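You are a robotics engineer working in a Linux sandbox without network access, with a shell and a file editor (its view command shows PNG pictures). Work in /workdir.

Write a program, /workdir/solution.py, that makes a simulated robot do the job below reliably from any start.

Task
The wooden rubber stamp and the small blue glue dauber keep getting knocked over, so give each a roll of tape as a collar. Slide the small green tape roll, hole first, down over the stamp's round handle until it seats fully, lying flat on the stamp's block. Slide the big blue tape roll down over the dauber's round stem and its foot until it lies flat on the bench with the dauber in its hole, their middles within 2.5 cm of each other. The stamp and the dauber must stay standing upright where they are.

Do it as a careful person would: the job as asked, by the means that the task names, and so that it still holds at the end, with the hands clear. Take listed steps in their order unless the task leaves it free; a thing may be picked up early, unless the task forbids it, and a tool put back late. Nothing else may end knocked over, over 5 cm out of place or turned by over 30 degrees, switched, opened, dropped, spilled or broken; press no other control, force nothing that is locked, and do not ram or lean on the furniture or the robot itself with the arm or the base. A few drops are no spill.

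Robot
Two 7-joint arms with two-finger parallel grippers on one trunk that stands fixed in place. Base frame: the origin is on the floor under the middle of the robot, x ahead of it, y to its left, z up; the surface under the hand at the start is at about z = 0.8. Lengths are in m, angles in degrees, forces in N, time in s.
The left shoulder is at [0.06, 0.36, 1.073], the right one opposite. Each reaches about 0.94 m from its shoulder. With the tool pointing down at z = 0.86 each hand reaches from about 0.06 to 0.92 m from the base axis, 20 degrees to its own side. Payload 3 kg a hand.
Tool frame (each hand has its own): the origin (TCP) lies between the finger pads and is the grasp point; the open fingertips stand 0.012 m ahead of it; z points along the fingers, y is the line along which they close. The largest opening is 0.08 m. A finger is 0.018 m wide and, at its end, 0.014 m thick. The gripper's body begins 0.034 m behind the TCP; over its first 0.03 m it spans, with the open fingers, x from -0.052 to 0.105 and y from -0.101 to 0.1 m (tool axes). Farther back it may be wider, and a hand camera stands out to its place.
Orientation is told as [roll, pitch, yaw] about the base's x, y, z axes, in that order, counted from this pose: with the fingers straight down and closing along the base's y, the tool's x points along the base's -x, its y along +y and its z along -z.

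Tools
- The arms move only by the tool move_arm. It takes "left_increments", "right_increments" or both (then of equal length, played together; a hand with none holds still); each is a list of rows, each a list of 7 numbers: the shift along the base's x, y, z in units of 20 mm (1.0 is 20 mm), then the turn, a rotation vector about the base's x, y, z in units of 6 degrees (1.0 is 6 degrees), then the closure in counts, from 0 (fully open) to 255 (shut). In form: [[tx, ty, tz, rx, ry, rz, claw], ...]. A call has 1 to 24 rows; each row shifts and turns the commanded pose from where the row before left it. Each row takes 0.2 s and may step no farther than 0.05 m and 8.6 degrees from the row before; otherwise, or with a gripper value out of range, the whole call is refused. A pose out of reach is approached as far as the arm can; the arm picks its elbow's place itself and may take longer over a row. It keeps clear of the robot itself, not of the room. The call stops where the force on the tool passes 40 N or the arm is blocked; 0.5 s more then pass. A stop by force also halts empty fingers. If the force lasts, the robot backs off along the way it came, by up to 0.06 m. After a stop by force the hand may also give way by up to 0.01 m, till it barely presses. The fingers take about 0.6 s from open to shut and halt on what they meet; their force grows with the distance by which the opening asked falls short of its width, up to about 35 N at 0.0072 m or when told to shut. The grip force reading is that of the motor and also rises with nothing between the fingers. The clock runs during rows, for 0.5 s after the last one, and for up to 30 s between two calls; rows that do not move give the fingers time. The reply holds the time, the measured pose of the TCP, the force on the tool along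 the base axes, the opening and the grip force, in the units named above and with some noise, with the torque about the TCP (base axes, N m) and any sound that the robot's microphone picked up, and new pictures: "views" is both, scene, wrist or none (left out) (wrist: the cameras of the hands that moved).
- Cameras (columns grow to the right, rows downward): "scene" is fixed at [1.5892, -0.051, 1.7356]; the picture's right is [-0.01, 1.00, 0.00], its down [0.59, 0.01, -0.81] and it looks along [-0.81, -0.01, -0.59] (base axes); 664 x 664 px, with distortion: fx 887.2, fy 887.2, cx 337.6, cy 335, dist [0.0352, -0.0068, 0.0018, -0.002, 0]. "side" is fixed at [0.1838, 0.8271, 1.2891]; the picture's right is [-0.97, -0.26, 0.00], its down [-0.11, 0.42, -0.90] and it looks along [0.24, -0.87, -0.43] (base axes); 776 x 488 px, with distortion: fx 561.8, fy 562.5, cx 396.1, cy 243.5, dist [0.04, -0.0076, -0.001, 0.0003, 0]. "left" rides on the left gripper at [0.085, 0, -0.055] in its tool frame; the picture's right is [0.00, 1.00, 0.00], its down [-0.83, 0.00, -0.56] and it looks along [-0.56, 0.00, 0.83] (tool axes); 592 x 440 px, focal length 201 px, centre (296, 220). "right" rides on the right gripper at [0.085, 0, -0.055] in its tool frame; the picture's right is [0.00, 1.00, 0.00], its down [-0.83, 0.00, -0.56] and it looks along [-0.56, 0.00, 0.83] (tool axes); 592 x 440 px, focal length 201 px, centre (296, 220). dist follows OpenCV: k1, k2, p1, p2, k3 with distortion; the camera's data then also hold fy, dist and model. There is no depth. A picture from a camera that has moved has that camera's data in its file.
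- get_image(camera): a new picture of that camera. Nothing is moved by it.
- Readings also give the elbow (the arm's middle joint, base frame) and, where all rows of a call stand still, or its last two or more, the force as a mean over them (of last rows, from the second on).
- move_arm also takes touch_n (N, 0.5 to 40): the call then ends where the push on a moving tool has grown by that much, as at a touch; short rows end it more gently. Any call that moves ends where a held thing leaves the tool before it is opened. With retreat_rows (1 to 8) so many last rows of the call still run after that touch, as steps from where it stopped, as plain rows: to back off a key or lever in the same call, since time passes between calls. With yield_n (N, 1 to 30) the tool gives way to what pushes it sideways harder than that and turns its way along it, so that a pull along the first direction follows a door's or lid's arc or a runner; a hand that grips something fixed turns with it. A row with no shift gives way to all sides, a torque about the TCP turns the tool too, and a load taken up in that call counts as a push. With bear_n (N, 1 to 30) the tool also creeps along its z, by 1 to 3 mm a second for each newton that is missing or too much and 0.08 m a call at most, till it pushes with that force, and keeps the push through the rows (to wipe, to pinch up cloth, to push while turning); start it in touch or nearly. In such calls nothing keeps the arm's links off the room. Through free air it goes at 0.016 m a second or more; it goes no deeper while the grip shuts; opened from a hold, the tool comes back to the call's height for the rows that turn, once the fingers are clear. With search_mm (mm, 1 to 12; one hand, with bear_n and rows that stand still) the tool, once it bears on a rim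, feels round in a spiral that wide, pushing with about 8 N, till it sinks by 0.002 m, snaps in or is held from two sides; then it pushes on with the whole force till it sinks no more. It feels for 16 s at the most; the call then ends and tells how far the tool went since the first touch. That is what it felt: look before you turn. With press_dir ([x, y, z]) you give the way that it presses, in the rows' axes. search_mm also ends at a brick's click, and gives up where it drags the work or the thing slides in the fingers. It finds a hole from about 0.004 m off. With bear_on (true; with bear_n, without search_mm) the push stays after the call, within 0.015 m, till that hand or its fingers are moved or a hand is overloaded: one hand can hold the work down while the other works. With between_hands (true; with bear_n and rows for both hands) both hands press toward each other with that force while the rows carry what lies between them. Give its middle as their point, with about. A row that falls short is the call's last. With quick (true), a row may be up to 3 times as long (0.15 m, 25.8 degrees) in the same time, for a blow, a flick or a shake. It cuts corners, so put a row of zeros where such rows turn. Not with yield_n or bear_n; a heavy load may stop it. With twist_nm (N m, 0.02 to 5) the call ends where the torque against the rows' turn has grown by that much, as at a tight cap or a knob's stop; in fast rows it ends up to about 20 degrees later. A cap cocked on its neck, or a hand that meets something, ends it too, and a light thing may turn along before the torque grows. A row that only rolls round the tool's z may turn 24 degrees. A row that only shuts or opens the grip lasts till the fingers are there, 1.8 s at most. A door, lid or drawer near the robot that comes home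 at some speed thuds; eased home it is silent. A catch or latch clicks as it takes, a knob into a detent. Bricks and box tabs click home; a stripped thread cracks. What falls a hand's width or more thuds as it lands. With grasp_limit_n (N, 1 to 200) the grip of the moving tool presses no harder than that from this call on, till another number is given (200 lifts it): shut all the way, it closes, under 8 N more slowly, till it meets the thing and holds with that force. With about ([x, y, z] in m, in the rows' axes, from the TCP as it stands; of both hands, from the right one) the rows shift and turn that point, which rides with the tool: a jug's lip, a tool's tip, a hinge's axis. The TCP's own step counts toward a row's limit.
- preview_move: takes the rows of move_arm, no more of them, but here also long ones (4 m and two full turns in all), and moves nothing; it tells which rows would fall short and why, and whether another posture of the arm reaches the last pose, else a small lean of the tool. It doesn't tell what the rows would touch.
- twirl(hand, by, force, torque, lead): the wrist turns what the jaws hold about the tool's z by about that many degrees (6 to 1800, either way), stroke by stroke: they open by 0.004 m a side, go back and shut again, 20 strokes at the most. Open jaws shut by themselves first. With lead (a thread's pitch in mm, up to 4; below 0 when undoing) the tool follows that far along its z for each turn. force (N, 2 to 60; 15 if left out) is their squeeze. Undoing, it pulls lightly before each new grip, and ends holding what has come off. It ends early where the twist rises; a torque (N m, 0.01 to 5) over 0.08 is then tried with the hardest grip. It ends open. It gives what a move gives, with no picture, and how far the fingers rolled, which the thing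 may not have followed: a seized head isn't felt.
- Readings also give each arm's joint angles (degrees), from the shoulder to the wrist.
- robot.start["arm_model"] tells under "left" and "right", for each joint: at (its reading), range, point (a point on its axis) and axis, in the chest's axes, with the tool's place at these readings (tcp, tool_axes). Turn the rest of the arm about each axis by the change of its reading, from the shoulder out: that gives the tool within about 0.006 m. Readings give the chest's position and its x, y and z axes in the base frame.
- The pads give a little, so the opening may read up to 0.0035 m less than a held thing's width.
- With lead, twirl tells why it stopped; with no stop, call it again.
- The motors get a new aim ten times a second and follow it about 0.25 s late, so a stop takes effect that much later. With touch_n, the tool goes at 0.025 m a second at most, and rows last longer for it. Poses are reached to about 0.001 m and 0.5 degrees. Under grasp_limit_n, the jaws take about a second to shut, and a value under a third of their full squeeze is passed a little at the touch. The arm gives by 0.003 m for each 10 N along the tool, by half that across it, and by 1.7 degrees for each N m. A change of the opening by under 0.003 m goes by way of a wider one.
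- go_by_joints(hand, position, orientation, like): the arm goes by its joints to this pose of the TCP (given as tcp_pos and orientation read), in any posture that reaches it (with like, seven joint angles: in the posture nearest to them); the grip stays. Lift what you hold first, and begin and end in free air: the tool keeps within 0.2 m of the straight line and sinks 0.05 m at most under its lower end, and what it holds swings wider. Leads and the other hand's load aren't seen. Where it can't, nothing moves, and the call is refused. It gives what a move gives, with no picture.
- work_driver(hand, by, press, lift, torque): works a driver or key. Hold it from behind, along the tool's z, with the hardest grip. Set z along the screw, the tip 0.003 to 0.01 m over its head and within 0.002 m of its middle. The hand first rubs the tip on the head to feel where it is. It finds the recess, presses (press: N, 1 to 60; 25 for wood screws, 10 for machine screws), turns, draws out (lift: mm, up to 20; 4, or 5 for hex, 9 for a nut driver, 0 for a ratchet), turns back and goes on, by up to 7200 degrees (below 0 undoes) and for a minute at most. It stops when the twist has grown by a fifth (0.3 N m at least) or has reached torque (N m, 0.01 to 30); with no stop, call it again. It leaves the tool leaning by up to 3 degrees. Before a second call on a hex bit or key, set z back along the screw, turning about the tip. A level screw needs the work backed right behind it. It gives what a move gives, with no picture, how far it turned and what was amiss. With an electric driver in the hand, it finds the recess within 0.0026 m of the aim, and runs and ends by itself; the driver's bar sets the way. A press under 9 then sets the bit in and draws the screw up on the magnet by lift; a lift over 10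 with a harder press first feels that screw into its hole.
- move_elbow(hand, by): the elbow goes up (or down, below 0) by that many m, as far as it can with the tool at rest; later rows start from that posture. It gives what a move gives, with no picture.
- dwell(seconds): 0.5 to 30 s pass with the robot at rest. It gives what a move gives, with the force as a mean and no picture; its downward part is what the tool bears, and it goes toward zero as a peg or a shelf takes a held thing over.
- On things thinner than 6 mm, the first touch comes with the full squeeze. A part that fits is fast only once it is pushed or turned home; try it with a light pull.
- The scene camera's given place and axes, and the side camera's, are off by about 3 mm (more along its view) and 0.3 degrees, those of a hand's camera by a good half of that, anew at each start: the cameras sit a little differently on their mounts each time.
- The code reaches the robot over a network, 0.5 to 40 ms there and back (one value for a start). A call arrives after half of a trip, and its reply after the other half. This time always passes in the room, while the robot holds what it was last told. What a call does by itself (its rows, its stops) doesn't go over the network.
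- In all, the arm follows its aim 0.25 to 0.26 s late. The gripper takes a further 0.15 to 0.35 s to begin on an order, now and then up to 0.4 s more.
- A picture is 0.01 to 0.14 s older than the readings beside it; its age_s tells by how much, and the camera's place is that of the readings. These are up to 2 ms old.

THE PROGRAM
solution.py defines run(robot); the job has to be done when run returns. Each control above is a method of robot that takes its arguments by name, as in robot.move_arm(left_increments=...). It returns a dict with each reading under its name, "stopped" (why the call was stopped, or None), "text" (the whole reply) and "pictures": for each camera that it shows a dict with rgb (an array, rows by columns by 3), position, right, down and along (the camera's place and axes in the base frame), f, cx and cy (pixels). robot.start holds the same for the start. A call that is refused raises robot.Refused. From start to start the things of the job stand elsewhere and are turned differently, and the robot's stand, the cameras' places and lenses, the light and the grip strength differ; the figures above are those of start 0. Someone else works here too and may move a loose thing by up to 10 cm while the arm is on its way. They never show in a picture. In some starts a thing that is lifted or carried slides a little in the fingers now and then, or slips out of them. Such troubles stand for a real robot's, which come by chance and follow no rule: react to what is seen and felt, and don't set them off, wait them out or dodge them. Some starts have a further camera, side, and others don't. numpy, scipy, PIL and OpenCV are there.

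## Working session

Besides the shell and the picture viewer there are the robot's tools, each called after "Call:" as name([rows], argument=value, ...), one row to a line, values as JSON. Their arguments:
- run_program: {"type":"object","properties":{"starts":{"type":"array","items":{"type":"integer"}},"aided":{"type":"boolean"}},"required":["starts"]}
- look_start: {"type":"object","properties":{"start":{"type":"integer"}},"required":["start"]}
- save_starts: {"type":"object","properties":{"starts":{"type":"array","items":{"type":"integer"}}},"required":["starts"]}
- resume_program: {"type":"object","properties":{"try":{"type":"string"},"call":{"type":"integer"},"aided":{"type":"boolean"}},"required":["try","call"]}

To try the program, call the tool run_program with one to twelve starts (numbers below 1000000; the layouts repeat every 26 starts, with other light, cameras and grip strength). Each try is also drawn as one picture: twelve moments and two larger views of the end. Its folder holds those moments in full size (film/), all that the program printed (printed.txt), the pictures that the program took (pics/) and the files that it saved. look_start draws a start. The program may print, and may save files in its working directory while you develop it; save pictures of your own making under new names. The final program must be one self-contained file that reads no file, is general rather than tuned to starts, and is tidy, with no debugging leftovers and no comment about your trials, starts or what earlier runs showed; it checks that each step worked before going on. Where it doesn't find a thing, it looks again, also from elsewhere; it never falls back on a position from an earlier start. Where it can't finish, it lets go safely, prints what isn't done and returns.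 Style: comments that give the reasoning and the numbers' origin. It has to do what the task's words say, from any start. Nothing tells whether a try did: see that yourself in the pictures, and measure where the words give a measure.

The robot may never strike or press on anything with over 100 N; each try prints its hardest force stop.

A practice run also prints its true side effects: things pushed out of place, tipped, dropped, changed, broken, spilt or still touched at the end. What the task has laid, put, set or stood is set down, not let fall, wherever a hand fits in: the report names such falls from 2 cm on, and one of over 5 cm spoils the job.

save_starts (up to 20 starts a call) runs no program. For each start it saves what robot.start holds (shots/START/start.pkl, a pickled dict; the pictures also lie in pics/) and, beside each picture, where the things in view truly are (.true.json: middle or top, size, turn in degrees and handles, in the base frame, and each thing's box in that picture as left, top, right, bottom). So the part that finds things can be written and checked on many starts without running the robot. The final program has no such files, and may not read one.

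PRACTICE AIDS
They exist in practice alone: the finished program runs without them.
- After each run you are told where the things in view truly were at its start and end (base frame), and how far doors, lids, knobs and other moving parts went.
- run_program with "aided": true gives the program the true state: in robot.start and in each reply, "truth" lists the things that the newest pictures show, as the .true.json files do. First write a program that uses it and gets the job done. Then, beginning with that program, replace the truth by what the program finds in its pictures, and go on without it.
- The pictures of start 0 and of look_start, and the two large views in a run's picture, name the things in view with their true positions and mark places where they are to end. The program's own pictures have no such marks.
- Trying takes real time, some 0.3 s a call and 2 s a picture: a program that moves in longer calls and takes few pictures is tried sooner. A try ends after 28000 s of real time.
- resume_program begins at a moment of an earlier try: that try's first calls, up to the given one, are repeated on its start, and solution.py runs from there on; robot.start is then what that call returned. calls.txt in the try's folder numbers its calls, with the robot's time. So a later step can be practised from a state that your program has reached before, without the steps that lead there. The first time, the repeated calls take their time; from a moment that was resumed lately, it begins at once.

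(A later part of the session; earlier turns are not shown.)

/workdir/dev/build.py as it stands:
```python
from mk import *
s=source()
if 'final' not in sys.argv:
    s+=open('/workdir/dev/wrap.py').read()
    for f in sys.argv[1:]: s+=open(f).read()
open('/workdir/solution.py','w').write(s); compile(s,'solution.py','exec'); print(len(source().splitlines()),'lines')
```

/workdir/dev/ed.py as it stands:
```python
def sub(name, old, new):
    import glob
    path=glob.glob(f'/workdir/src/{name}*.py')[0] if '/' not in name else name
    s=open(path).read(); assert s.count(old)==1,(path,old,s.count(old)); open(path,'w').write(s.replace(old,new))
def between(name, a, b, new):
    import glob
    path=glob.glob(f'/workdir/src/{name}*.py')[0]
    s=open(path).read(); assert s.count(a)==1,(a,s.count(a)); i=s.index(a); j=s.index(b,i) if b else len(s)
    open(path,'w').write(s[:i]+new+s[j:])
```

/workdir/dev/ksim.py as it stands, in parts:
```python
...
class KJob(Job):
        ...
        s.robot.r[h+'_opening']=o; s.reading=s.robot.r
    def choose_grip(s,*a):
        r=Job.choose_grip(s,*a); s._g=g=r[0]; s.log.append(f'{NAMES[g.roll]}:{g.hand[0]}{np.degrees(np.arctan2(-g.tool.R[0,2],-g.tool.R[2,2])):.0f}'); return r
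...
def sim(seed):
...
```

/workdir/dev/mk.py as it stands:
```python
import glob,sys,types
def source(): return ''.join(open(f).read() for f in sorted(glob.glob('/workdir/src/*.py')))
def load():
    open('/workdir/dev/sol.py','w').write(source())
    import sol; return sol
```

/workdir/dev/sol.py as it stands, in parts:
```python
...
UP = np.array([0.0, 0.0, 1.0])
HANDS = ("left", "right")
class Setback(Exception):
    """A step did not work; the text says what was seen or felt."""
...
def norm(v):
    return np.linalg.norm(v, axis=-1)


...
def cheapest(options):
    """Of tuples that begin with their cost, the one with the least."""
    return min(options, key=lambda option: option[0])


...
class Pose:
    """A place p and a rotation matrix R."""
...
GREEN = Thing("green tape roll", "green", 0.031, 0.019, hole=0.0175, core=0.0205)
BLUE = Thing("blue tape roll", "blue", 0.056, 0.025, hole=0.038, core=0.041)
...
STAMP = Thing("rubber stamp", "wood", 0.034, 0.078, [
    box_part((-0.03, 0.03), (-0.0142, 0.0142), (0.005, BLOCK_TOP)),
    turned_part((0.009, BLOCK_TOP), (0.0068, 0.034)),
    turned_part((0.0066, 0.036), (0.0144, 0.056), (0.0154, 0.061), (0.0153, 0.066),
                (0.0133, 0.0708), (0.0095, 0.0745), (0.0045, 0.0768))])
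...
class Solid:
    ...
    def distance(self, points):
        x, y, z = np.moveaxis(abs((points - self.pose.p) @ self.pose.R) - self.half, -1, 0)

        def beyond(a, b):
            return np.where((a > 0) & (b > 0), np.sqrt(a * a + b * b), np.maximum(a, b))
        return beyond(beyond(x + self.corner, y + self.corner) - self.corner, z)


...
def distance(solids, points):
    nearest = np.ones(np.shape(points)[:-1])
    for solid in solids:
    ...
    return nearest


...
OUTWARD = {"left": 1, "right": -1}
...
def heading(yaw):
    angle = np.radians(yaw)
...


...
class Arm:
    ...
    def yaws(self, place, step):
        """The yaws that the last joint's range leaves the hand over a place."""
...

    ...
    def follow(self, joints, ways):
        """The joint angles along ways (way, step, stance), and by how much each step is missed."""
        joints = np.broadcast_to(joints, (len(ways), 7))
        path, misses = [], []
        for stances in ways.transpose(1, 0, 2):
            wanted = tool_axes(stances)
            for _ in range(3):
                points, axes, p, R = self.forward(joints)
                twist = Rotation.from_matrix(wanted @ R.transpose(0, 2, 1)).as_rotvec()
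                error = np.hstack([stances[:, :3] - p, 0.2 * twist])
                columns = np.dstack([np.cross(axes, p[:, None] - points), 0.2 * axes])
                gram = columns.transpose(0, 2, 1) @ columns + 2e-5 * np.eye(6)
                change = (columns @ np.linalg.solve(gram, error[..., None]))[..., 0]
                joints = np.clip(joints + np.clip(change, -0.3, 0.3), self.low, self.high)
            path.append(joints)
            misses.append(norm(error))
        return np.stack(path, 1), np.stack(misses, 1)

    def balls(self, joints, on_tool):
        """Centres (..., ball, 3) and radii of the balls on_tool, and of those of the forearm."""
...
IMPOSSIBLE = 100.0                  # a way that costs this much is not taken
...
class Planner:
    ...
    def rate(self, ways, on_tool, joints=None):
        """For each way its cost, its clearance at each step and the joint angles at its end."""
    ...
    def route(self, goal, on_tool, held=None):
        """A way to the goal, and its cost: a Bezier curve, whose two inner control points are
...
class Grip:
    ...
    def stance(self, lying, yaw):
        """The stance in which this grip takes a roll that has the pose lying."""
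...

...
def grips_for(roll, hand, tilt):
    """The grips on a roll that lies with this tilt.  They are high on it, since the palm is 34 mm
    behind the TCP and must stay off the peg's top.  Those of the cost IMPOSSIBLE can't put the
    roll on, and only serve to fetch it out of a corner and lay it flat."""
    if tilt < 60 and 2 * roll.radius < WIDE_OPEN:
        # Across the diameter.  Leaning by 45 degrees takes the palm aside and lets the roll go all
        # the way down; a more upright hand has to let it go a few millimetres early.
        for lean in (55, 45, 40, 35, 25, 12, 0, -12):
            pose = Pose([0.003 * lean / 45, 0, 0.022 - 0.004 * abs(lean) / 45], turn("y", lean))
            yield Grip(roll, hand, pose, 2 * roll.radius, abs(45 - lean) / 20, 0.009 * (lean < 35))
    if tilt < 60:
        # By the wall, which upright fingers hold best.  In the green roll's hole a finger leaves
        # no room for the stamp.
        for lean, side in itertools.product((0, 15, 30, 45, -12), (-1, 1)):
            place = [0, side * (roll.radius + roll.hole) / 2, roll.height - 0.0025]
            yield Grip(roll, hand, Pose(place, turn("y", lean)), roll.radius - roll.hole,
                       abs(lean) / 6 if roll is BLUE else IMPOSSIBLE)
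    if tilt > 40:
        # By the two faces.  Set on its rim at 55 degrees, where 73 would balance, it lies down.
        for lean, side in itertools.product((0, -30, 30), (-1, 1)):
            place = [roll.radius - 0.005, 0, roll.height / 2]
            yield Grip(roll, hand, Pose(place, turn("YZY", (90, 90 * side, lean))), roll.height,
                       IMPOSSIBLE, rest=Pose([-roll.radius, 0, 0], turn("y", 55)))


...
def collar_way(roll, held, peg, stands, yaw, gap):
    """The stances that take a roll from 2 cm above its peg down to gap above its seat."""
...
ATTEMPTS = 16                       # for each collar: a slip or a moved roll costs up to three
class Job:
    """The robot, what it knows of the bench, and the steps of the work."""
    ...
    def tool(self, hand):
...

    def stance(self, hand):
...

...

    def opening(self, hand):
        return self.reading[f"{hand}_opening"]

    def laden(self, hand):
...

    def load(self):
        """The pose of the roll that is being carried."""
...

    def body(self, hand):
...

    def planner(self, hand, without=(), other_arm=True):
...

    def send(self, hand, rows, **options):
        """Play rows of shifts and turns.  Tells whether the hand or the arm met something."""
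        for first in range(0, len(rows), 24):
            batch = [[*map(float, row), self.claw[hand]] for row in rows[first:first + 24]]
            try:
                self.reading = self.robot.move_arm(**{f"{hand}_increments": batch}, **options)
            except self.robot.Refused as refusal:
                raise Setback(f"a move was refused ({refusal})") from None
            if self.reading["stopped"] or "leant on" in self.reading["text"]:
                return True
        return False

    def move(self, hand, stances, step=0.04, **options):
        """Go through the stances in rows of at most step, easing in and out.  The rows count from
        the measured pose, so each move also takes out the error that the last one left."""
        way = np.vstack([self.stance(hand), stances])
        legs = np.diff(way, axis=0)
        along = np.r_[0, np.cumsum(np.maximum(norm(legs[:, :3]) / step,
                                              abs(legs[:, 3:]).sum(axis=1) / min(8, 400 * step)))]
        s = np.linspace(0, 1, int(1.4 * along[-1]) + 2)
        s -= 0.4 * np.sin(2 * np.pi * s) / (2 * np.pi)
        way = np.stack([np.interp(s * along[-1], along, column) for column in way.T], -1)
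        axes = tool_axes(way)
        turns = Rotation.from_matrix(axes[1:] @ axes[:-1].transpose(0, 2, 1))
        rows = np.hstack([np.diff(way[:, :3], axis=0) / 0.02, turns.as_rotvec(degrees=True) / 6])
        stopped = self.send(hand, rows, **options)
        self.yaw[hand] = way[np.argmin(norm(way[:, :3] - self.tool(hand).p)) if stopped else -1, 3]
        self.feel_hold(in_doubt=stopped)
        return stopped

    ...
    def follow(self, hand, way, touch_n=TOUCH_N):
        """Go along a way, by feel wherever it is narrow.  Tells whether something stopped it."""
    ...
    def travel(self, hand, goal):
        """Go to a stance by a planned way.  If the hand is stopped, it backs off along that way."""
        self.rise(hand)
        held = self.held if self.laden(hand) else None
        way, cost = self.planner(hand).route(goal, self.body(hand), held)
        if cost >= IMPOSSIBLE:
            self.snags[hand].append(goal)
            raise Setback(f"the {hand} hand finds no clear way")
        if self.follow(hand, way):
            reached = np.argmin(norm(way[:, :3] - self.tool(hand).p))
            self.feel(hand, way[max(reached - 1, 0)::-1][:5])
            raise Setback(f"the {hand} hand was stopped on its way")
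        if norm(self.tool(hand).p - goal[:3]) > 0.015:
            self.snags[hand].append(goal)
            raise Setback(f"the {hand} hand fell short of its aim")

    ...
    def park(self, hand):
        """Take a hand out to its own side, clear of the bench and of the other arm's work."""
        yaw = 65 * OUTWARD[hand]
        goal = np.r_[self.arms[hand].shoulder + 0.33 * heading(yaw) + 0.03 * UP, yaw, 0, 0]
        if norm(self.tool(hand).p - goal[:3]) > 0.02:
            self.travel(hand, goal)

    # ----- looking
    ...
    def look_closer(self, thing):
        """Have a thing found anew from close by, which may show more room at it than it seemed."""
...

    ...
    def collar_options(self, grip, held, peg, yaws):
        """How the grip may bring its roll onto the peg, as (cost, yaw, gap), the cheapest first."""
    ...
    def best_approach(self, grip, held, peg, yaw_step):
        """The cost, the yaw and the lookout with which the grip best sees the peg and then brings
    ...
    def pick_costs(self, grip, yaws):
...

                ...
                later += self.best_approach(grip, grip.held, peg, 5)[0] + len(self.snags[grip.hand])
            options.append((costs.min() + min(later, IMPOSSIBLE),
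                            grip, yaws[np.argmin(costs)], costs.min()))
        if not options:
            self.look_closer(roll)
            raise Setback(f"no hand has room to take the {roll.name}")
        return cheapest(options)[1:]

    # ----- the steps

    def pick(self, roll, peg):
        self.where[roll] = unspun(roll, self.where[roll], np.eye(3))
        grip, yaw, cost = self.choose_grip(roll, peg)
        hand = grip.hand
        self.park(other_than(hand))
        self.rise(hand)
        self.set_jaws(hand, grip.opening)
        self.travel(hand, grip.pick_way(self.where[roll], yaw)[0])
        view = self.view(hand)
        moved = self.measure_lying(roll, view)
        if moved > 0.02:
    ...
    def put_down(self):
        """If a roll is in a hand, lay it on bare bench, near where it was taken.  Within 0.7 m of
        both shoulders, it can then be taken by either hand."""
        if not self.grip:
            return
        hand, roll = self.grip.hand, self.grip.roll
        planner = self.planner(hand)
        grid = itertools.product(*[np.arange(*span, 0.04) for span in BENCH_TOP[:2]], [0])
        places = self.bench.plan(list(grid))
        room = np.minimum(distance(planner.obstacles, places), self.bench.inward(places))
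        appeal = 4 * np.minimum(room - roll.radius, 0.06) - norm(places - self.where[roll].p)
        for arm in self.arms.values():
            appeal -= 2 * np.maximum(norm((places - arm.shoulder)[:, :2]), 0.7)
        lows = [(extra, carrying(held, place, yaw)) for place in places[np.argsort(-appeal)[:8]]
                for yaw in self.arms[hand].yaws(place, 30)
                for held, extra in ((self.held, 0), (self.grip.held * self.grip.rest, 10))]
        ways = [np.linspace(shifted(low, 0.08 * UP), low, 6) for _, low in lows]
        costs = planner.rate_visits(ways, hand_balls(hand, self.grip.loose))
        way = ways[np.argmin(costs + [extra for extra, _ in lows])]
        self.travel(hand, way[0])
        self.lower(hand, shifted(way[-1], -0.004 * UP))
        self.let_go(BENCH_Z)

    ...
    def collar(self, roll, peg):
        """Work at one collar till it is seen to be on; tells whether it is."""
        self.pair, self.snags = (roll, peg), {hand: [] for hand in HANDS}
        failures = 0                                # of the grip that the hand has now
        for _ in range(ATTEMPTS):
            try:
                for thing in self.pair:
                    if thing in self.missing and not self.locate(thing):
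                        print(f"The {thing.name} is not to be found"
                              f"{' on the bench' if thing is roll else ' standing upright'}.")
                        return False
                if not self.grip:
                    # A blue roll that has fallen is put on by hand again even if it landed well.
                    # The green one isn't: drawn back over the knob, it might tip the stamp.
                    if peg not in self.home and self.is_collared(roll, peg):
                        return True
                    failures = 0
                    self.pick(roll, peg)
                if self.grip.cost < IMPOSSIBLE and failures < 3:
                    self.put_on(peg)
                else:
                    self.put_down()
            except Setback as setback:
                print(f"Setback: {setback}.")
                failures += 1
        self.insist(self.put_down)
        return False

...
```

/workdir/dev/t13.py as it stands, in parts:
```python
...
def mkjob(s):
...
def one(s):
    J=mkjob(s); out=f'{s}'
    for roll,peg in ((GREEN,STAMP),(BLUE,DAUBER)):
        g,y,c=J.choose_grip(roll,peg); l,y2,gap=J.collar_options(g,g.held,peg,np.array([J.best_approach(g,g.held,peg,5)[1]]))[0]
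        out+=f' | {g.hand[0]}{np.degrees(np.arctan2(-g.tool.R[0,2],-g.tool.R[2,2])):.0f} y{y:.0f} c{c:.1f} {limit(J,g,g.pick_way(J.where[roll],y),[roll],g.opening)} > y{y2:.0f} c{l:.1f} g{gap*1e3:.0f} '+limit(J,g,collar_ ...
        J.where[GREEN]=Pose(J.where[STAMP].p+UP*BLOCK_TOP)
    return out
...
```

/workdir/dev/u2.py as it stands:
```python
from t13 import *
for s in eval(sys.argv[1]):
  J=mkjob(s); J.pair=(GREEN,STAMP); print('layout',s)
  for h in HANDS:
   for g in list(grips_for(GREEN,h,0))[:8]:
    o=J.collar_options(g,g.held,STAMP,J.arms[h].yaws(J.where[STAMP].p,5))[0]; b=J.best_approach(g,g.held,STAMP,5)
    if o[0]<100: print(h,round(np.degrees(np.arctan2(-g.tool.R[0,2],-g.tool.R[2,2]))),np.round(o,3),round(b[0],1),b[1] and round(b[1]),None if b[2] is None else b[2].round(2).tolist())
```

```bash
cd /workdir && for r in 011_start20 014_start124 015_start20 022_start202; do echo == $r; grep -E "choose_grip  green|\.plan|True err" runs/$r/log.txt | cut -c1-190 | head -12; done; cd dev; cat > u3.py <<'EOF'
from t13 import *
for s in eval(sys.argv[1]):
  J=mkjob(s); J.pair=(GREEN,STAMP); print('layout',s)
  for p in (J.where[GREEN].p, [.42,-.1,.8]):
   J.where[GREEN]=Pose(p)
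   for h in HANDS:
    print(h,[(round(np.degrees(np.arctan2(-g.tool.R[0,2],-g.tool.R[2,2]))),float(J.pick_costs(g,J.arms[h].yaws(J.where[GREEN].p,15)).min().round(1))) for g in list(grips_for(GREEN,h,0))[:8]])
EOF
python3 u3.py "[20,0,22]"
```

```text
== 011_start20
   0.0 choose_grip  green rubber -> (Grip(right,25,0),174.6,2.258)  [7.2s]
         .plan (23.75,54.73,0.032)
         .plan (18.93,54.73,0.032)
         .plan (0.5414,66.67,0)
         .plan (0.08596,66.67,0)
== 014_start124
   0.0 choose_grip  green rubber -> (Grip(right,25,0),-19.99,23.32)  [7.9s]
  27.2 choose_grip  green rubber -> (Grip(right,25,0),-20.08,31.39)  [7.8s]
         .plan (22.62,51.99,0.032)
  58.3 choose_grip  green rubber -> (Grip(right,25,0),147.8,5.388)  [7.1s]
  75.5 choose_grip  green rubber -> (Grip(right,25,0),132.6,6.36)  [7.8s]
         .plan (23.25,51.99,0.032)
         .plan (20.26,53.99,0.032)
         .plan (0.3826,-11.33,0)
         .plan (0.2065,-17.33,0)
         .plan (0.1601,-14.33,0)
         .plan (0.1004,-12.33,0)
 226.5 move  right ([0.491, -0.234, 0.818, -12.334, -0.009, 0.276]) -> True err[0.4, -0.3, 4.4] F[-0.1, 0.9, -1.0] o0.0166 
== 015_start20
   0.0 choose_grip  green rubber -> (Grip(right,25,0),-20.36,21.43)  [9.6s]
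         .plan (21.25,54.73,0.032)
  54.9 choose_grip  green rubber -> EXC no hand has room to take the green tape roll 
  54.9 choose_grip  green rubber -> EXC no hand has room to take the green tape roll 
  54.9 choose_grip  green rubber -> EXC no hand has room to take the green tape roll 
  54.9 choose_grip  green rubber -> EXC no hand has room to take the green tape roll 
  54.9 choose_grip  green rubber -> EXC no hand has room to take the green tape roll 
  54.9 choose_grip  green rubber -> EXC no hand has room to take the green tape roll 
  54.9 choose_grip  green rubber -> EXC no hand has room to take the green tape roll 
  54.9 choose_grip  green rubber -> EXC no hand has room to take the green tape roll 
  54.9 choose_grip  green rubber -> EXC no hand has room to take the green tape roll 
  54.9 choose_grip  green rubber -> EXC no hand has room to take the green tape roll 
== 022_start202
   0.0 choose_grip  green rubber -> (Grip(right,35,w62),174.6,5.137)  [8.1s]
  35.8 choose_grip  green rubber -> (Grip(right,25,w62),110.8,0.5834)  [7.9s]
         .plan (16.41,52.71,0.024)
         .plan (21.08,52.71,0.032)
         .plan (0.5604,72.7,0)
         .plan (0.09724,72.7,0)
 130.8 move  right ([0.532, -0.304, 0.82, 72.699, -0.061, -0.195]) -> True err[-0.1, 0.6, 2.6] F[-0.1, 0.0, 0.2] o0.0183 
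layout 20
left [(55, 29.0), (45, 1.3), (40, 1.1), (35, 0.9), (25, 0.6), (12, 0.7), (0, 1.6), (-12, 0.6)]
right [(55, 34.3), (45, 7.4), (40, 5.5), (35, 5.1), (25, 30.3), (12, 4.7), (0, 2.6), (-12, 2.2)]
left [(55, 21.8), (45, 0.8), (40, 0.6), (35, 0.5), (25, 0.2), (12, 0.1), (0, 0.2), (-12, 0.2)]
right [(55, 21.8), (45, 0.8), (40, 0.6), (35, 0.5), (25, 0.2), (12, 0.2), (0, 0.2), (-12, 0.3)]
layout 0
left [(55, 45.3), (45, 29.5), (40, 13.3), (35, 4.0), (25, 1.2), (12, 1.4), (0, 348.1), (-12, 3.1)]
right [(55, 28.9), (45, 2.1), (40, 1.6), (35, 0.9), (25, 0.3), (12, 0.2), (0, 0.3), (-12, 1.2)]
left [(55, 21.7), (45, 0.7), (40, 0.6), (35, 0.4), (25, 0.2), (12, 0.1), (0, 0.1), (-12, 0.2)]
right [(55, 21.8), (45, 0.8), (40, 0.6), (35, 0.5), (25, 0.3), (12, 0.2), (0, 0.2), (-12, 0.3)]
layout 22
left [(55, 28.5), (45, 1.1), (40, 0.9), (35, 0.7), (25, 0.5), (12, 0.3), (0, 0.3), (-12, 0.4)]
right [(55, 29.2), (45, 2.7), (40, 2.7), (35, 2.7), (25, 0.8), (12, 0.6), (0, 0.3), (-12, 0.2)]
left [(55, 21.8), (45, 0.8), (40, 0.6), (35, 0.5), (25, 0.3), (12, 0.2), (0, 0.2), (-12, 0.2)]
right [(55, 21.7), (45, 0.7), (40, 0.6), (35, 0.4), (25, 0.2), (12, 0.1), (0, 0.2), (-12, 0.3)]
```

```bash
cd /workdir && grep -h -o "choose_grip  green rubber -> (Grip([a-z]*,[-0-9]*" runs/*/log.txt | sed 's/.*,//' | sort -n | uniq -c | tr '\n' ' '; cd dev && python3 - <<'EOF'
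from ed import *
between('e','    def choose_grip(','    # ----- the steps','''    def choose_grip(self, roll, peg, fetch_cost):
        """The grip and yaw with the most room, both at the roll and later at the peg, and their
        cost at the roll.  If fetching the roll to a freer place first saves more than fetch_cost,
        the grip is the easiest one for that."""
        options, after_fetch = [], IMPOSSIBLE
        grips = [grip for hand in HANDS for grip in grips_for(roll, hand, self.where[roll].tilt)]
        for grip in sorted(grips, key=lambda grip: grip.cost):
            if options and grip.cost > cheapest(options)[0]:
                break
            later = grip.cost
            if later < IMPOSSIBLE:                  # each snag speaks for trying the other hand
                later += self.best_approach(grip, grip.held, peg, 5)[0] + len(self.snags[grip.hand])
            after_fetch = min(after_fetch, later + fetch_cost)
            yaws = self.arms[grip.hand].yaws(self.where[roll].p, 15)
            cost, yaw = cheapest(zip(self.pick_costs(grip, yaws), yaws))
            if cost < IMPOSSIBLE:
                options.append((cost + min(later, IMPOSSIBLE), cost, grip, yaw))
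        if not options:
            self.look_closer(roll)
            raise Setback(f"no hand has room to take the {roll.name}")
        total, cost, grip, yaw = cheapest(options)
        easiest = cheapest(option[1:] for option in options)
        if easiest[0] + after_fetch < total:
            cost, grip, yaw = easiest
            grip.cost = IMPOSSIBLE
        return grip, yaw, cost

''')
sub('e','''    def pick(self, roll, peg):''','''    def pick(self, roll, peg, fetch_cost):''')
sub('e','''self.choose_grip(roll, peg)''','''self.choose_grip(roll, peg, fetch_cost)''')
sub('e','''        for _ in range(ATTEMPTS):''','''        for attempt in range(ATTEMPTS):''')
sub('e','''                    failures = 0
                    self.pick(roll, peg)
''','''                    # Fetching first is as bad as passing something at 5 mm, and gets worse with
                    # each attempt, so that it can't go on for ever.
                    failures = 0
                    self.pick(roll, peg, fetch_cost=8 + 3 * attempt)
''')
sub('d','for lean in (55, 45,','for lean in (50, 45,')
sub('./t13.py','J.choose_grip(roll,peg)','J.choose_grip(roll,peg,99)')
EOF
export OMP_NUM_THREADS=1 OPENBLAS_NUM_THREADS=1; python3 u3.py "[0]"; python3 u2.py "[0]"; timeout 400 python3 ksim.py "[100016+26*i for i in range(8)]+[100022+26*i for i in range(6)]" | cut -c1-260
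```

```text
      4 -12       2 -0       3 0      45 12      23 25      26 35       8 40      45 45      11 55       4 90 layout 0
left [(50, 36.8), (45, 29.5), (40, 13.3), (35, 4.0), (25, 1.2), (12, 1.4), (0, 348.1), (-12, 3.1)]
right [(50, 4.2), (45, 2.1), (40, 1.6), (35, 0.9), (25, 0.3), (12, 0.2), (0, 0.3), (-12, 1.2)]
left [(50, 1.0), (45, 0.7), (40, 0.6), (35, 0.4), (25, 0.2), (12, 0.1), (0, 0.1), (-12, 0.2)]
right [(50, 1.0), (45, 0.8), (40, 0.6), (35, 0.5), (25, 0.3), (12, 0.2), (0, 0.2), (-12, 0.3)]
layout 0
right 50 [  8.958 106.902   0.   ] 9.1 107 [0.79, -0.26, 0.92, 106.9, 0.0, 50.0]
right 45 [ 17.071 101.902   0.   ] 17.2 102 [0.8, -0.26, 0.92, 101.9, 0.0, 45.0]
right 40 [2.40280e+01 1.01902e+02 2.40000e-02] 24.1 102 [0.8, -0.26, 0.92, 101.9, 0.0, 40.0]
right 35 [32.181 96.902  0.   ] 32.3 97 [0.81, -0.26, 0.92, 96.9, 0.0, 35.0]
right 25 [5.4226e+01 9.1902e+01 1.5000e-02] 54.3 92 [0.81, -0.26, 0.92, 91.9, 0.0, 25.0]
right 12 [31.8   16.902  0.032] 100.0 None None
right -12 [3.68650e+01 1.91902e+02 3.20000e-02] 42.2 192 [0.75, -0.31, 0.96, 161.9, 0.0, 0.0]
100016 L20 ok 22s g[0.41,-0.3] b[0.42,0.38] s[0.79,-0.31] d[0.48,-0.29] g:l25 g:r25 gap24 b:r-0 gap-4 
100042 L20 ok 30s g[0.41,-0.3] b[0.43,0.38] s[0.79,-0.31] d[0.48,-0.29] g:l25 g:r25 g:r25 gap24 b:r-0 gap-4 
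100068 L20 ok 27s g[0.41,-0.3] b[0.43,0.38] s[0.79,-0.31] d[0.48,-0.29] g:l-12 down gap-4 g:r25 gap24 b:r-0 b:r-0 gap-4 
100094 L20 ok 27s g[0.41,-0.3] b[0.43,0.38] s[0.79,-0.31] d[0.48,-0.29] g:l25 down gap-4 g:r25 gap24 b:r-0 b:r-0 gap-4 
100120 L20 ok 29s g[0.41,-0.3] b[0.43,0.38] s[0.79,-0.31] d[0.48,-0.29] g:l25 down gap-4 g:r25 gap24 b:r-0 b:r-0 gap-4 
100172 L20 ok 25s g[0.41,-0.3] b[0.43,0.38] s[0.79,-0.31] d[0.48,-0.29] g:l-12 down gap-4 g:r25 gap24 b:r-0 gap-4 
100146 L20 FAIL 85s g[0.41,-0.3] b[0.43,0.38] s[0.79,-0.31] d[0.48,-0.29] g:l25 g:r25 down down down down down down down down down down down down down down down | right hand finds no clear way.x24 NOT DONE: green around rubber stamp.x1 NOT DONE: blue around gl
100022 L0 ok 15s g[0.52,-0.31] b[0.43,0.3] s[0.82,-0.34] d[0.43,-0.32] g:r50 gap-4 b:r-0 b:r-0 gap-4 
100198 L20 ok 67s g[0.4,-0.3] b[0.43,0.38] s[0.79,-0.31] d[0.48,-0.29] g:l-12 down gap-4 g:r25 g:r25 gap24 b:r-0 b:l-0 down gap-4 b:l-0 down gap-4 b:l-0 down gap-4 b:l-0 down gap-4 b:l-0 down gap-4 b:l-0 down gap-4 b:l-0  | this grip leaves hand no room over g
100048 L0 ok 23s g[0.52,-0.31] b[0.43,0.3] s[0.81,-0.33] d[0.43,-0.32] g:r50 g:r50 gap-4 b:r-0 b:r-0 gap-4 
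100074 L0 ok 30s g[0.52,-0.31] b[0.43,0.3] s[0.82,-0.34] d[0.42,-0.31] g:r50 g:r-12 down gap-4 g:r50 gap-4 b:r-0 gap-4 
100100 L0 ok 22s g[0.52,-0.31] b[0.43,0.3] s[0.82,-0.34] d[0.43,-0.31] g:r50 g:r50 gap-4 b:r-0 b:r-0 gap-4 
100152 L0 ok 16s g[0.53,-0.31] b[0.43,0.3] s[0.81,-0.34] d[0.42,-0.31] g:r50 gap-4 b:r-0 b:r-0 gap-4 
100126 L0 ok 21s g[0.53,-0.31] b[0.43,0.3] s[0.81,-0.33] d[0.43,-0.31] g:r50 g:r50 gap-4 b:r-0 b:r-0 gap-4 
```

```bash
cd /workdir/dev && cat > u4.py <<'EOF'
from ksim import *
import ksim
P=lambda *a: print(*a,file=sys.stderr)
o1=Job.best_approach
def f(s,g,h,p,st):
    r=o1(s,g,h,p,st)
    if s.grip or (g.cost==0): P('approach',g.hand,bool(s.grip),round(r[0],1),r[1],None if r[2] is None else r[2].round(2).tolist())
    return r
Job.best_approach=f
o2=Job.choose_grip
def f2(s,r,*a):
    x=o2(s,r,*a); P('grip',r.name,s.where[r].p.round(3),x[0].hand,x[0].cost,x[1:]); return x
Job.choose_grip=f2
o3=Job.travel; N=[0]
def f3(s,h,goal):
    try: o3(s,h,goal)
    except Setback as e:
        if 'no clear' in str(e):
            pl=s.planner(h); A=pl.arm; way,c=pl.route(goal,s.body(h),s.held if s.laden(h) else None); path,miss=A.follow(pl.joints,way[None]); cl=pl.rate(way[None],s.body(h))[1][0]
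            C,r=A.balls(path,s.body(h)); D=np.array([x.distance(C[0])-r for x in pl.obstacles])
            for i in list(range(6))+list(range(8,30,3)):
                j,k=np.unravel_index(D[:,i].argmin(),D[:,i].shape); P(way[i].round(2).tolist(),np.degrees(path[0,i]).round(),(miss[0,i]*1e3).round(1),(cl[i]*1e3).round(),j-len(D),k-len(r))
            sys.exit()
        raise
Job.travel=f3
sol.ATTEMPTS=int(sys.argv[2])
print(sim(int(sys.argv[1]))[:300])
EOF
export OMP_NUM_THREADS=1 OPENBLAS_NUM_THREADS=1; python3 u4.py 100146 16 2>&1 | cut -c1-200 | tail -22 & python3 u4.py 100198 4 > u4.txt 2>&1; wait; cut -c1-200 u4.txt | tail -22
```

```text
approach left False 100.0 None None
approach right False 64.3 73.71481038818615 [0.81, -0.24, 0.92, 73.71, 0.0, 10.0]
grip green tape roll [ 0.408 -0.3    0.8  ] left 100.0 (np.float64(-152.2371444277315), np.float64(0.5836346405650263))
approach left False 100.0 None None
approach right False 64.4 73.71481038818615 [0.81, -0.24, 0.92, 73.71, 0.0, 10.0]
grip green tape roll [ 0.436 -0.216  0.8  ] right 1.0 (np.float64(80.99065380897228), np.float64(0.519643525431062))
approach right True 22.9 54.714810388186145 [0.83, -0.25, 0.92, 54.71, 0.0, 10.0]
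[0.83, -0.25, 0.92, 54.71, -0.0, 10.0] [  7.  66.   7.  36. -13.  86. -42.] 2.0 32.0 -7 -13
[0.83, -0.25, 0.92, 63.62, -0.0, 11.88] [  7.  64.   7.  40. -16.  84. -50.] 0.0 31.0 -7 -14
[0.83, -0.25, 0.91, 71.43, -0.0, 13.2] [  7.  61.   7.  45. -18.  81. -56.] 0.0 29.0 -7 -14
[0.83, -0.25, 0.91, 78.19, -0.0, 14.02] [  7.  59.   8.  49. -20.  78. -61.] 0.0 28.0 -7 -14
[0.83, -0.25, 0.91, 83.97, -0.0, 14.38] [  7.  57.   8.  53. -21.  76. -66.] 0.0 28.0 -7 -14
[0.83, -0.25, 0.91, 88.81, -0.0, 14.33] [  6.  56.   9.  56. -22.  73. -70.] 0.0 29.0 -7 -14
[0.83, -0.25, 0.91, 98.18, -0.0, 12.29] [  5.  55.  11.  59. -23.  69. -78.] 0.0 29.0 -30 -51
[0.83, -0.24, 0.92, 100.88, -0.0, 8.45] [  3.  55.  13.  57. -21.  70. -82.] 0.0 30.0 -30 -51
[0.84, -0.24, 0.92, 98.26, -0.0, 4.19] [  2.  57.  15.  54. -17.  71. -82.] 0.0 30.0 -43 -30
[0.84, -0.23, 0.92, 91.68, -0.0, 0.9] [  2.  58.  15.  52. -14.  72. -77.] 0.0 25.0 -43 -30
[0.83, -0.24, 0.93, 82.48, -0.0, -0.05] [  1.  56.  14.  54. -13.  71. -69.] 0.0 22.0 -43 -30
[0.83, -0.25, 0.93, 72.02, -0.0, 2.73] [  2.  54.  12.  57. -13.  71. -59.] 0.0 30.0 -43 -30
[0.81, -0.28, 0.93, 61.65, -0.0, 10.62] [  4.  54.   7.  56. -15.  77. -48.] 0.0 22.0 -7 -13
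[0.79, -0.31, 0.92, 52.71, 0.0, 25.0] [  8.  60.   2.  46. -19.  93. -42.] 0.0 11.0 -60 -59
approach right False 0.5 69.42357849881496 [0.57, -0.22, 0.89, 69.42, 0.0, 0.0]
approach right False 0.5 9.423578498814967 [0.57, -0.22, 0.89, 9.42, 0.0, 0.0]
grip blue tape roll [0.429 0.378 0.8  ] right 0.0 (np.float64(3.4435197994020825), np.float64(0.4554944843526327))
approach left False 8.6 -92.03208914394772 [0.38, -0.37, 0.89, -122.03, 0.0, 0.0]
approach left False 2.0 7.967910856052285 [0.57, -0.22, 0.89, 7.97, 0.0, 0.0]
approach right False 3.7 64.42357849881496 [0.57, -0.23, 0.89, 64.42, 0.0, 0.0]
approach right False 3.8 -25.57642150118503 [0.59, -0.28, 0.89, -25.58, 0.0, 10.0]
grip blue tape roll [0.384 0.46  0.8  ] left 0.0 (np.float64(-12.867779686594503), np.float64(0.26250541493605156))
approach left True 100.0 None None
approach left False 100.0 None None
approach left False 1.3 52.967910856052285 [0.5, -0.18, 0.89, 52.97, 0.0, 0.0]
approach right False 0.3 64.42357849881496 [0.57, -0.23, 0.89, 64.42, 0.0, 0.0]
approach right False 0.2 64.42357849881496 [0.47, -0.18, 0.89, 64.42, 0.0, 0.0]
grip blue tape roll [0.43 0.32 0.8 ] left 0.0 (np.float64(-6.156519350815505), np.float64(0.28541869736624453))
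approach left True 100.0 None None
approach left False 8.8 -92.03208914394772 [0.38, -0.37, 0.89, -122.03, 0.0, 0.0]
approach left False 2.0 7.967910856052285 [0.57, -0.22, 0.89, 7.97, 0.0, 0.0]
approach right False 0.3 64.42357849881496 [0.57, -0.23, 0.89, 64.42, 0.0, 0.0]
approach right False 0.2 64.42357849881496 [0.47, -0.18, 0.89, 64.42, 0.0, 0.0]
grip blue tape roll [0.43 0.32 0.8 ] left 0.0 (np.float64(-6.156519350815536), np.float64(0.2896169153601963))
approach left True 100.0 None None
100198 L20 FAIL 32s g[0.4,-0.3] b[0.43,0.38] s[0.79,-0.31] d[0.48,-0.29] g:l-12 down gap-4 g:r25 g:r25 gap24 b:r-0 b:l-0 down gap-4 b:l-0 down gap-4 b:l-0 down gap-4 | this grip leaves hand no room ov
```

```bash
cd /workdir/dev && cat > u5.py <<'EOF'
from ksim import *
P=lambda *a: print(*a,file=sys.stderr)
o1=Job.best_approach
def f(s,g,h,p,st):
    r=o1(s,g,h,p,st)
    if g.roll is BLUE and g.hand=='left' and g.cost==0:
        P('approach',bool(s.grip),round(r[0],1),r[1],h.p.round(3),[np.round(o,2).tolist() for o in s.collar_options(g,h,p,s.arms['left'].yaws(s.where[p].p,st))[:3]])
        pl=s.planner('left',[BLUE,p],False); A=pl.arm; W=collar_way(BLUE,h,p,s.where[p],8,0)
        lead,m=A.follow(pl.joints,np.linspace(pl.stance,W[:1],14,axis=1)); path,m2=A.follow(lead[:,-1],W[None])
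        P('   ',np.degrees(pl.joints).round(),np.degrees(path[0,-1]).round(),(m2*1e3).round(1),W[-1].round(3).tolist())
        if s.grip: sys.exit()
    return r
Job.best_approach=f
print(sim(100198)[:300])
EOF
export OMP_NUM_THREADS=1 OPENBLAS_NUM_THREADS=1; python3 u5.py 2>&1 | cut -c1-220
```

```text
approach False 8.6 -92.03208914394772 [0.    0.047 0.023] [[3.85, -67.03, 0.0], [3.86, -72.03, 0.0], [3.87, -77.03, 0.0]]
    [ 13. -81. -51. 146. -52. 103.  51.] [ 59.  92. -33.  36.  33.  85.  66.] [[54.5 22.5 29.5 36.6 48.6 59.7 69.2]] [0.489, -0.344, 0.822, 8.0, 0.0, 0.0]
approach False 2.0 7.967910856052285 [ 0.    -0.047  0.023] [[0.72, 7.97, 0.0], [0.73, 2.97, 0.0], [0.75, -2.03, 0.0]]
    [ 13. -81. -51. 146. -52. 103.  51.] [ 76.  54. -28.  80.  28.  53.  49.] [[0. 0. 0. 0. 0. 0. 0.]] [0.474, -0.237, 0.822, 8.0, 0.0, 0.0]
approach False 8.6 -92.03208914394772 [0.    0.047 0.023] [[3.85, -67.03, 0.0], [3.86, -72.03, 0.0], [3.87, -77.03, 0.0]]
    [ 13. -81. -51. 146. -52. 103.  51.] [ 59.  92. -33.  36.  33.  85.  66.] [[54.5 22.5 29.5 36.6 48.6 59.7 69.2]] [0.489, -0.344, 0.822, 8.0, 0.0, 0.0]
approach False 2.0 7.967910856052285 [ 0.    -0.047  0.023] [[0.72, 7.97, 0.0], [0.73, 2.97, 0.0], [0.75, -2.03, 0.0]]
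    [ 13. -81. -51. 146. -52. 103.  51.] [ 76.  54. -28.  80.  28.  53.  49.] [[0. 0. 0. 0. 0. 0. 0.]] [0.474, -0.237, 0.822, 8.0, 0.0, 0.0]
approach True 100.0 None [ 0.    -0.047  0.022] [[168.74, -246.03, 0.03], [170.43, -243.03, 0.03], [172.12, -240.03, 0.03]]
    [ 53. -78. -84. 155. -79.  82.  15.] [164. -92. -94.  88. -91.  86.  99.] [[249.  235.1 239.4 237.3 237.7 237.5 237.7]] [0.474, -0.237, 0.822, 8.0, 0.0, 0.0]
```

```bash
cd /workdir && python3 - <<'EOF'
import glob,pickle,numpy as np
out=[]
for f in sorted(glob.glob('runs/01[3-9]*/pics.pkl')+glob.glob('runs/02*/pics.pkl')):
    P=pickle.load(open(f,'rb'))
    Q=np.array([[p[3][h+'_joint angles'] for h in('left','right')] for p in P]); i,h=np.unravel_index(abs(Q[:,:,2]).argmax(),Q.shape[:2])
    out.append((abs(Q[i,h,2]),f.split('/')[1],Q[i,h].round().tolist(),Q[-1,h].round().tolist()))
out.sort(reverse=True)
for o in out[:10]: print(o[1:])
print(np.round([o[0] for o in out]))
EOF
```

```text
('017_start4', [-162.0, 87.0, 129.0, 145.0, -54.0, 109.0, 55.0], [-162.0, 87.0, 129.0, 145.0, -54.0, 109.0, 55.0])
('017_start10', [-24.0, 41.0, 73.0, 142.0, 31.0, -6.0, -88.0], [9.0, 52.0, 13.0, 60.0, -11.0, 70.0, -28.0])
('017_start14', [9.0, 32.0, 56.0, 118.0, -37.0, 48.0, -181.0], [-58.0, -41.0, -6.0, 151.0, -4.0, 70.0, 4.0])
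('013_start12', [11.0, -78.0, -51.0, 146.0, -50.0, 101.0, 50.0], [11.0, -78.0, -51.0, 146.0, -50.0, 101.0, 50.0])
('013_start16', [16.0, 48.0, 50.0, 91.0, -41.0, 60.0, -84.0], [-91.0, -45.0, 22.0, 151.0, 17.0, 72.0, -15.0])
('015_start18', [-17.0, 37.0, 50.0, 108.0, -44.0, 13.0, -170.0], [-50.0, -43.0, -13.0, 151.0, -10.0, 71.0, 9.0])
('017_start3', [6.0, -74.0, -50.0, 147.0, -47.0, 96.0, 46.0], [6.0, -73.0, -50.0, 147.0, -47.0, 96.0, 46.0])
('016_start7', [-10.0, 43.0, 49.0, 107.0, -70.0, 119.0, -24.0], [-12.0, -57.0, -42.0, 149.0, -34.0, 82.0, 33.0])
('014_start19', [-1.0, -67.0, -48.0, 148.0, -43.0, 90.0, 41.0], [-1.0, -67.0, -48.0, 148.0, -43.0, 90.0, 41.0])
('015_start17', [-0.0, -68.0, -48.0, 148.0, -43.0, 91.0, 42.0], [-0.0, -68.0, -48.0, 148.0, -43.0, 91.0, 42.0])
[129.  73.  56.  51.  50.  50.  50.  49.  48.  48.  47.  45.  44.  44.
  44.  42.  42.  42.  41.  41.  41.  41.  40.  40.  40.  39.  39.  38.
  37.  37.  36.  36.  35.  33.  33.  33.  32.  32.  32.  32.  32.  32.
  31.  31.  31.  30.  30.  30.  30.  30.  29.  29.  28.  28.  27.  25.
  25.]
```

```bash
cd /workdir/dev && python3 - <<'EOF'
from ed import *
sub('d','''        joints = np.broadcast_to(joints, (len(ways), 7))
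        path, misses = [], []
''','''        joints = np.broadcast_to(joints, (len(ways), 7))
        low, high = np.minimum(self.low, joints), np.maximum(self.high, joints)
        path, misses = [], []
''')
sub('d','''np.clip(change, -0.3, 0.3), self.low, self.high)''','''np.clip(change, -0.3, 0.3), low, high)''')
sub('e','''appeal -= 2 * np.maximum''','''appeal -= 4 * np.maximum''')
sub('e','''                later += self.best_approach(grip, grip.held, peg, 5)[0] + len(self.snags[grip.hand])
''','''                later += self.best_approach(grip, grip.held, peg, 5)[0]
                later += 3 * len(self.snags[grip.hand])     # each speaks for the other hand
''')
sub('e','''            if later < IMPOSSIBLE:                  # each snag speaks for trying the other hand
''','''            if later < IMPOSSIBLE:
''')
sub('e','''            if cost >= IMPOSSIBLE:
                self.put_down()
                self.look_closer(peg)''','''            if cost >= IMPOSSIBLE:
                self.snags[hand].append(self.stance(hand))
                self.put_down()
                self.look_closer(peg)''')
sub('e','''        """Take a hand out to its own side, clear of the bench and of the other arm's work."""
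        yaw = 65 * OUTWARD[hand]
        goal = np.r_[self.arms[hand].shoulder + 0.33 * heading(yaw) + 0.03 * UP, yaw, 0, 0]
        if norm(self.tool(hand).p - goal[:3]) > 0.02:
            self.travel(hand, goal)
''','''        """Take a hand out to its own side, clear of the bench and of the other arm's work.  There
        is room there to raise a sagging elbow again."""
        yaw = 65 * OUTWARD[hand]
        goal = np.r_[self.arms[hand].shoulder + 0.33 * heading(yaw) + 0.03 * UP, yaw, 0, 0]
        if norm(self.tool(hand).p - goal[:3]) > 0.02:
            self.travel(hand, goal)
        if self.sag(hand) > 20:
            self.call(self.robot.move_elbow, hand=hand, by=0.3)
''')
sub('e','''    def opening(self, hand):''','''    def sag(self, hand):
        """The third joint's angle.  It grows as the elbow creeps sideways from move to move, which
        in the end would twist the arm into its stops."""
        return abs(self.reading[f"{hand}_joint angles"][2])

    def opening(self, hand):''')
between('e','    def send(self','    def move(self','''    def call(self, control, **arguments):
        try:
            self.reading = control(**arguments)
        except self.robot.Refused as refusal:
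            raise Setback(f"a move was refused ({refusal})") from None

    def send(self, hand, rows, **options):
        """Play rows of shifts and turns.  Tells whether the hand or the arm met something."""
        for first in range(0, len(rows), 24):
            batch = [[*map(float, row), self.claw[hand]] for row in rows[first:first + 24]]
            self.call(self.robot.move_arm, **{f"{hand}_increments": batch}, **options)
            if self.reading["stopped"] or "leant on" in self.reading["text"]:
                return True
        return False

''')
sub('e','''    def pick(self, roll, peg, fetch_cost):
''','''    def pick(self, roll, peg, fetch_cost):
        for hand in HANDS:
            if self.sag(hand) > 45:
                self.park(hand)
''')
EOF
cat > x25.py <<'EOF'

_oc=Job.call
def _call(s,c,**k):
    b=s.reading; _oc(s,c,**k)
    if 'by' in k:
        h=k['hand']; print('elbow',b['t'],s.reading['t'],b[h+'_joint angles'],s.reading[h+'_joint angles'],b[h+'_elbow'],s.reading[h+'_elbow'],b[h+'_tcp_pos'],s.reading[h+'_tcp_pos'],s.reading['stopped'],sorted(set(b)^set(s.reading)),s.reading['text'][:200])
Job.call=_call
EOF
cd .. && python3 dev/build.py dev/x25.py
```

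```text
1509 lines
```

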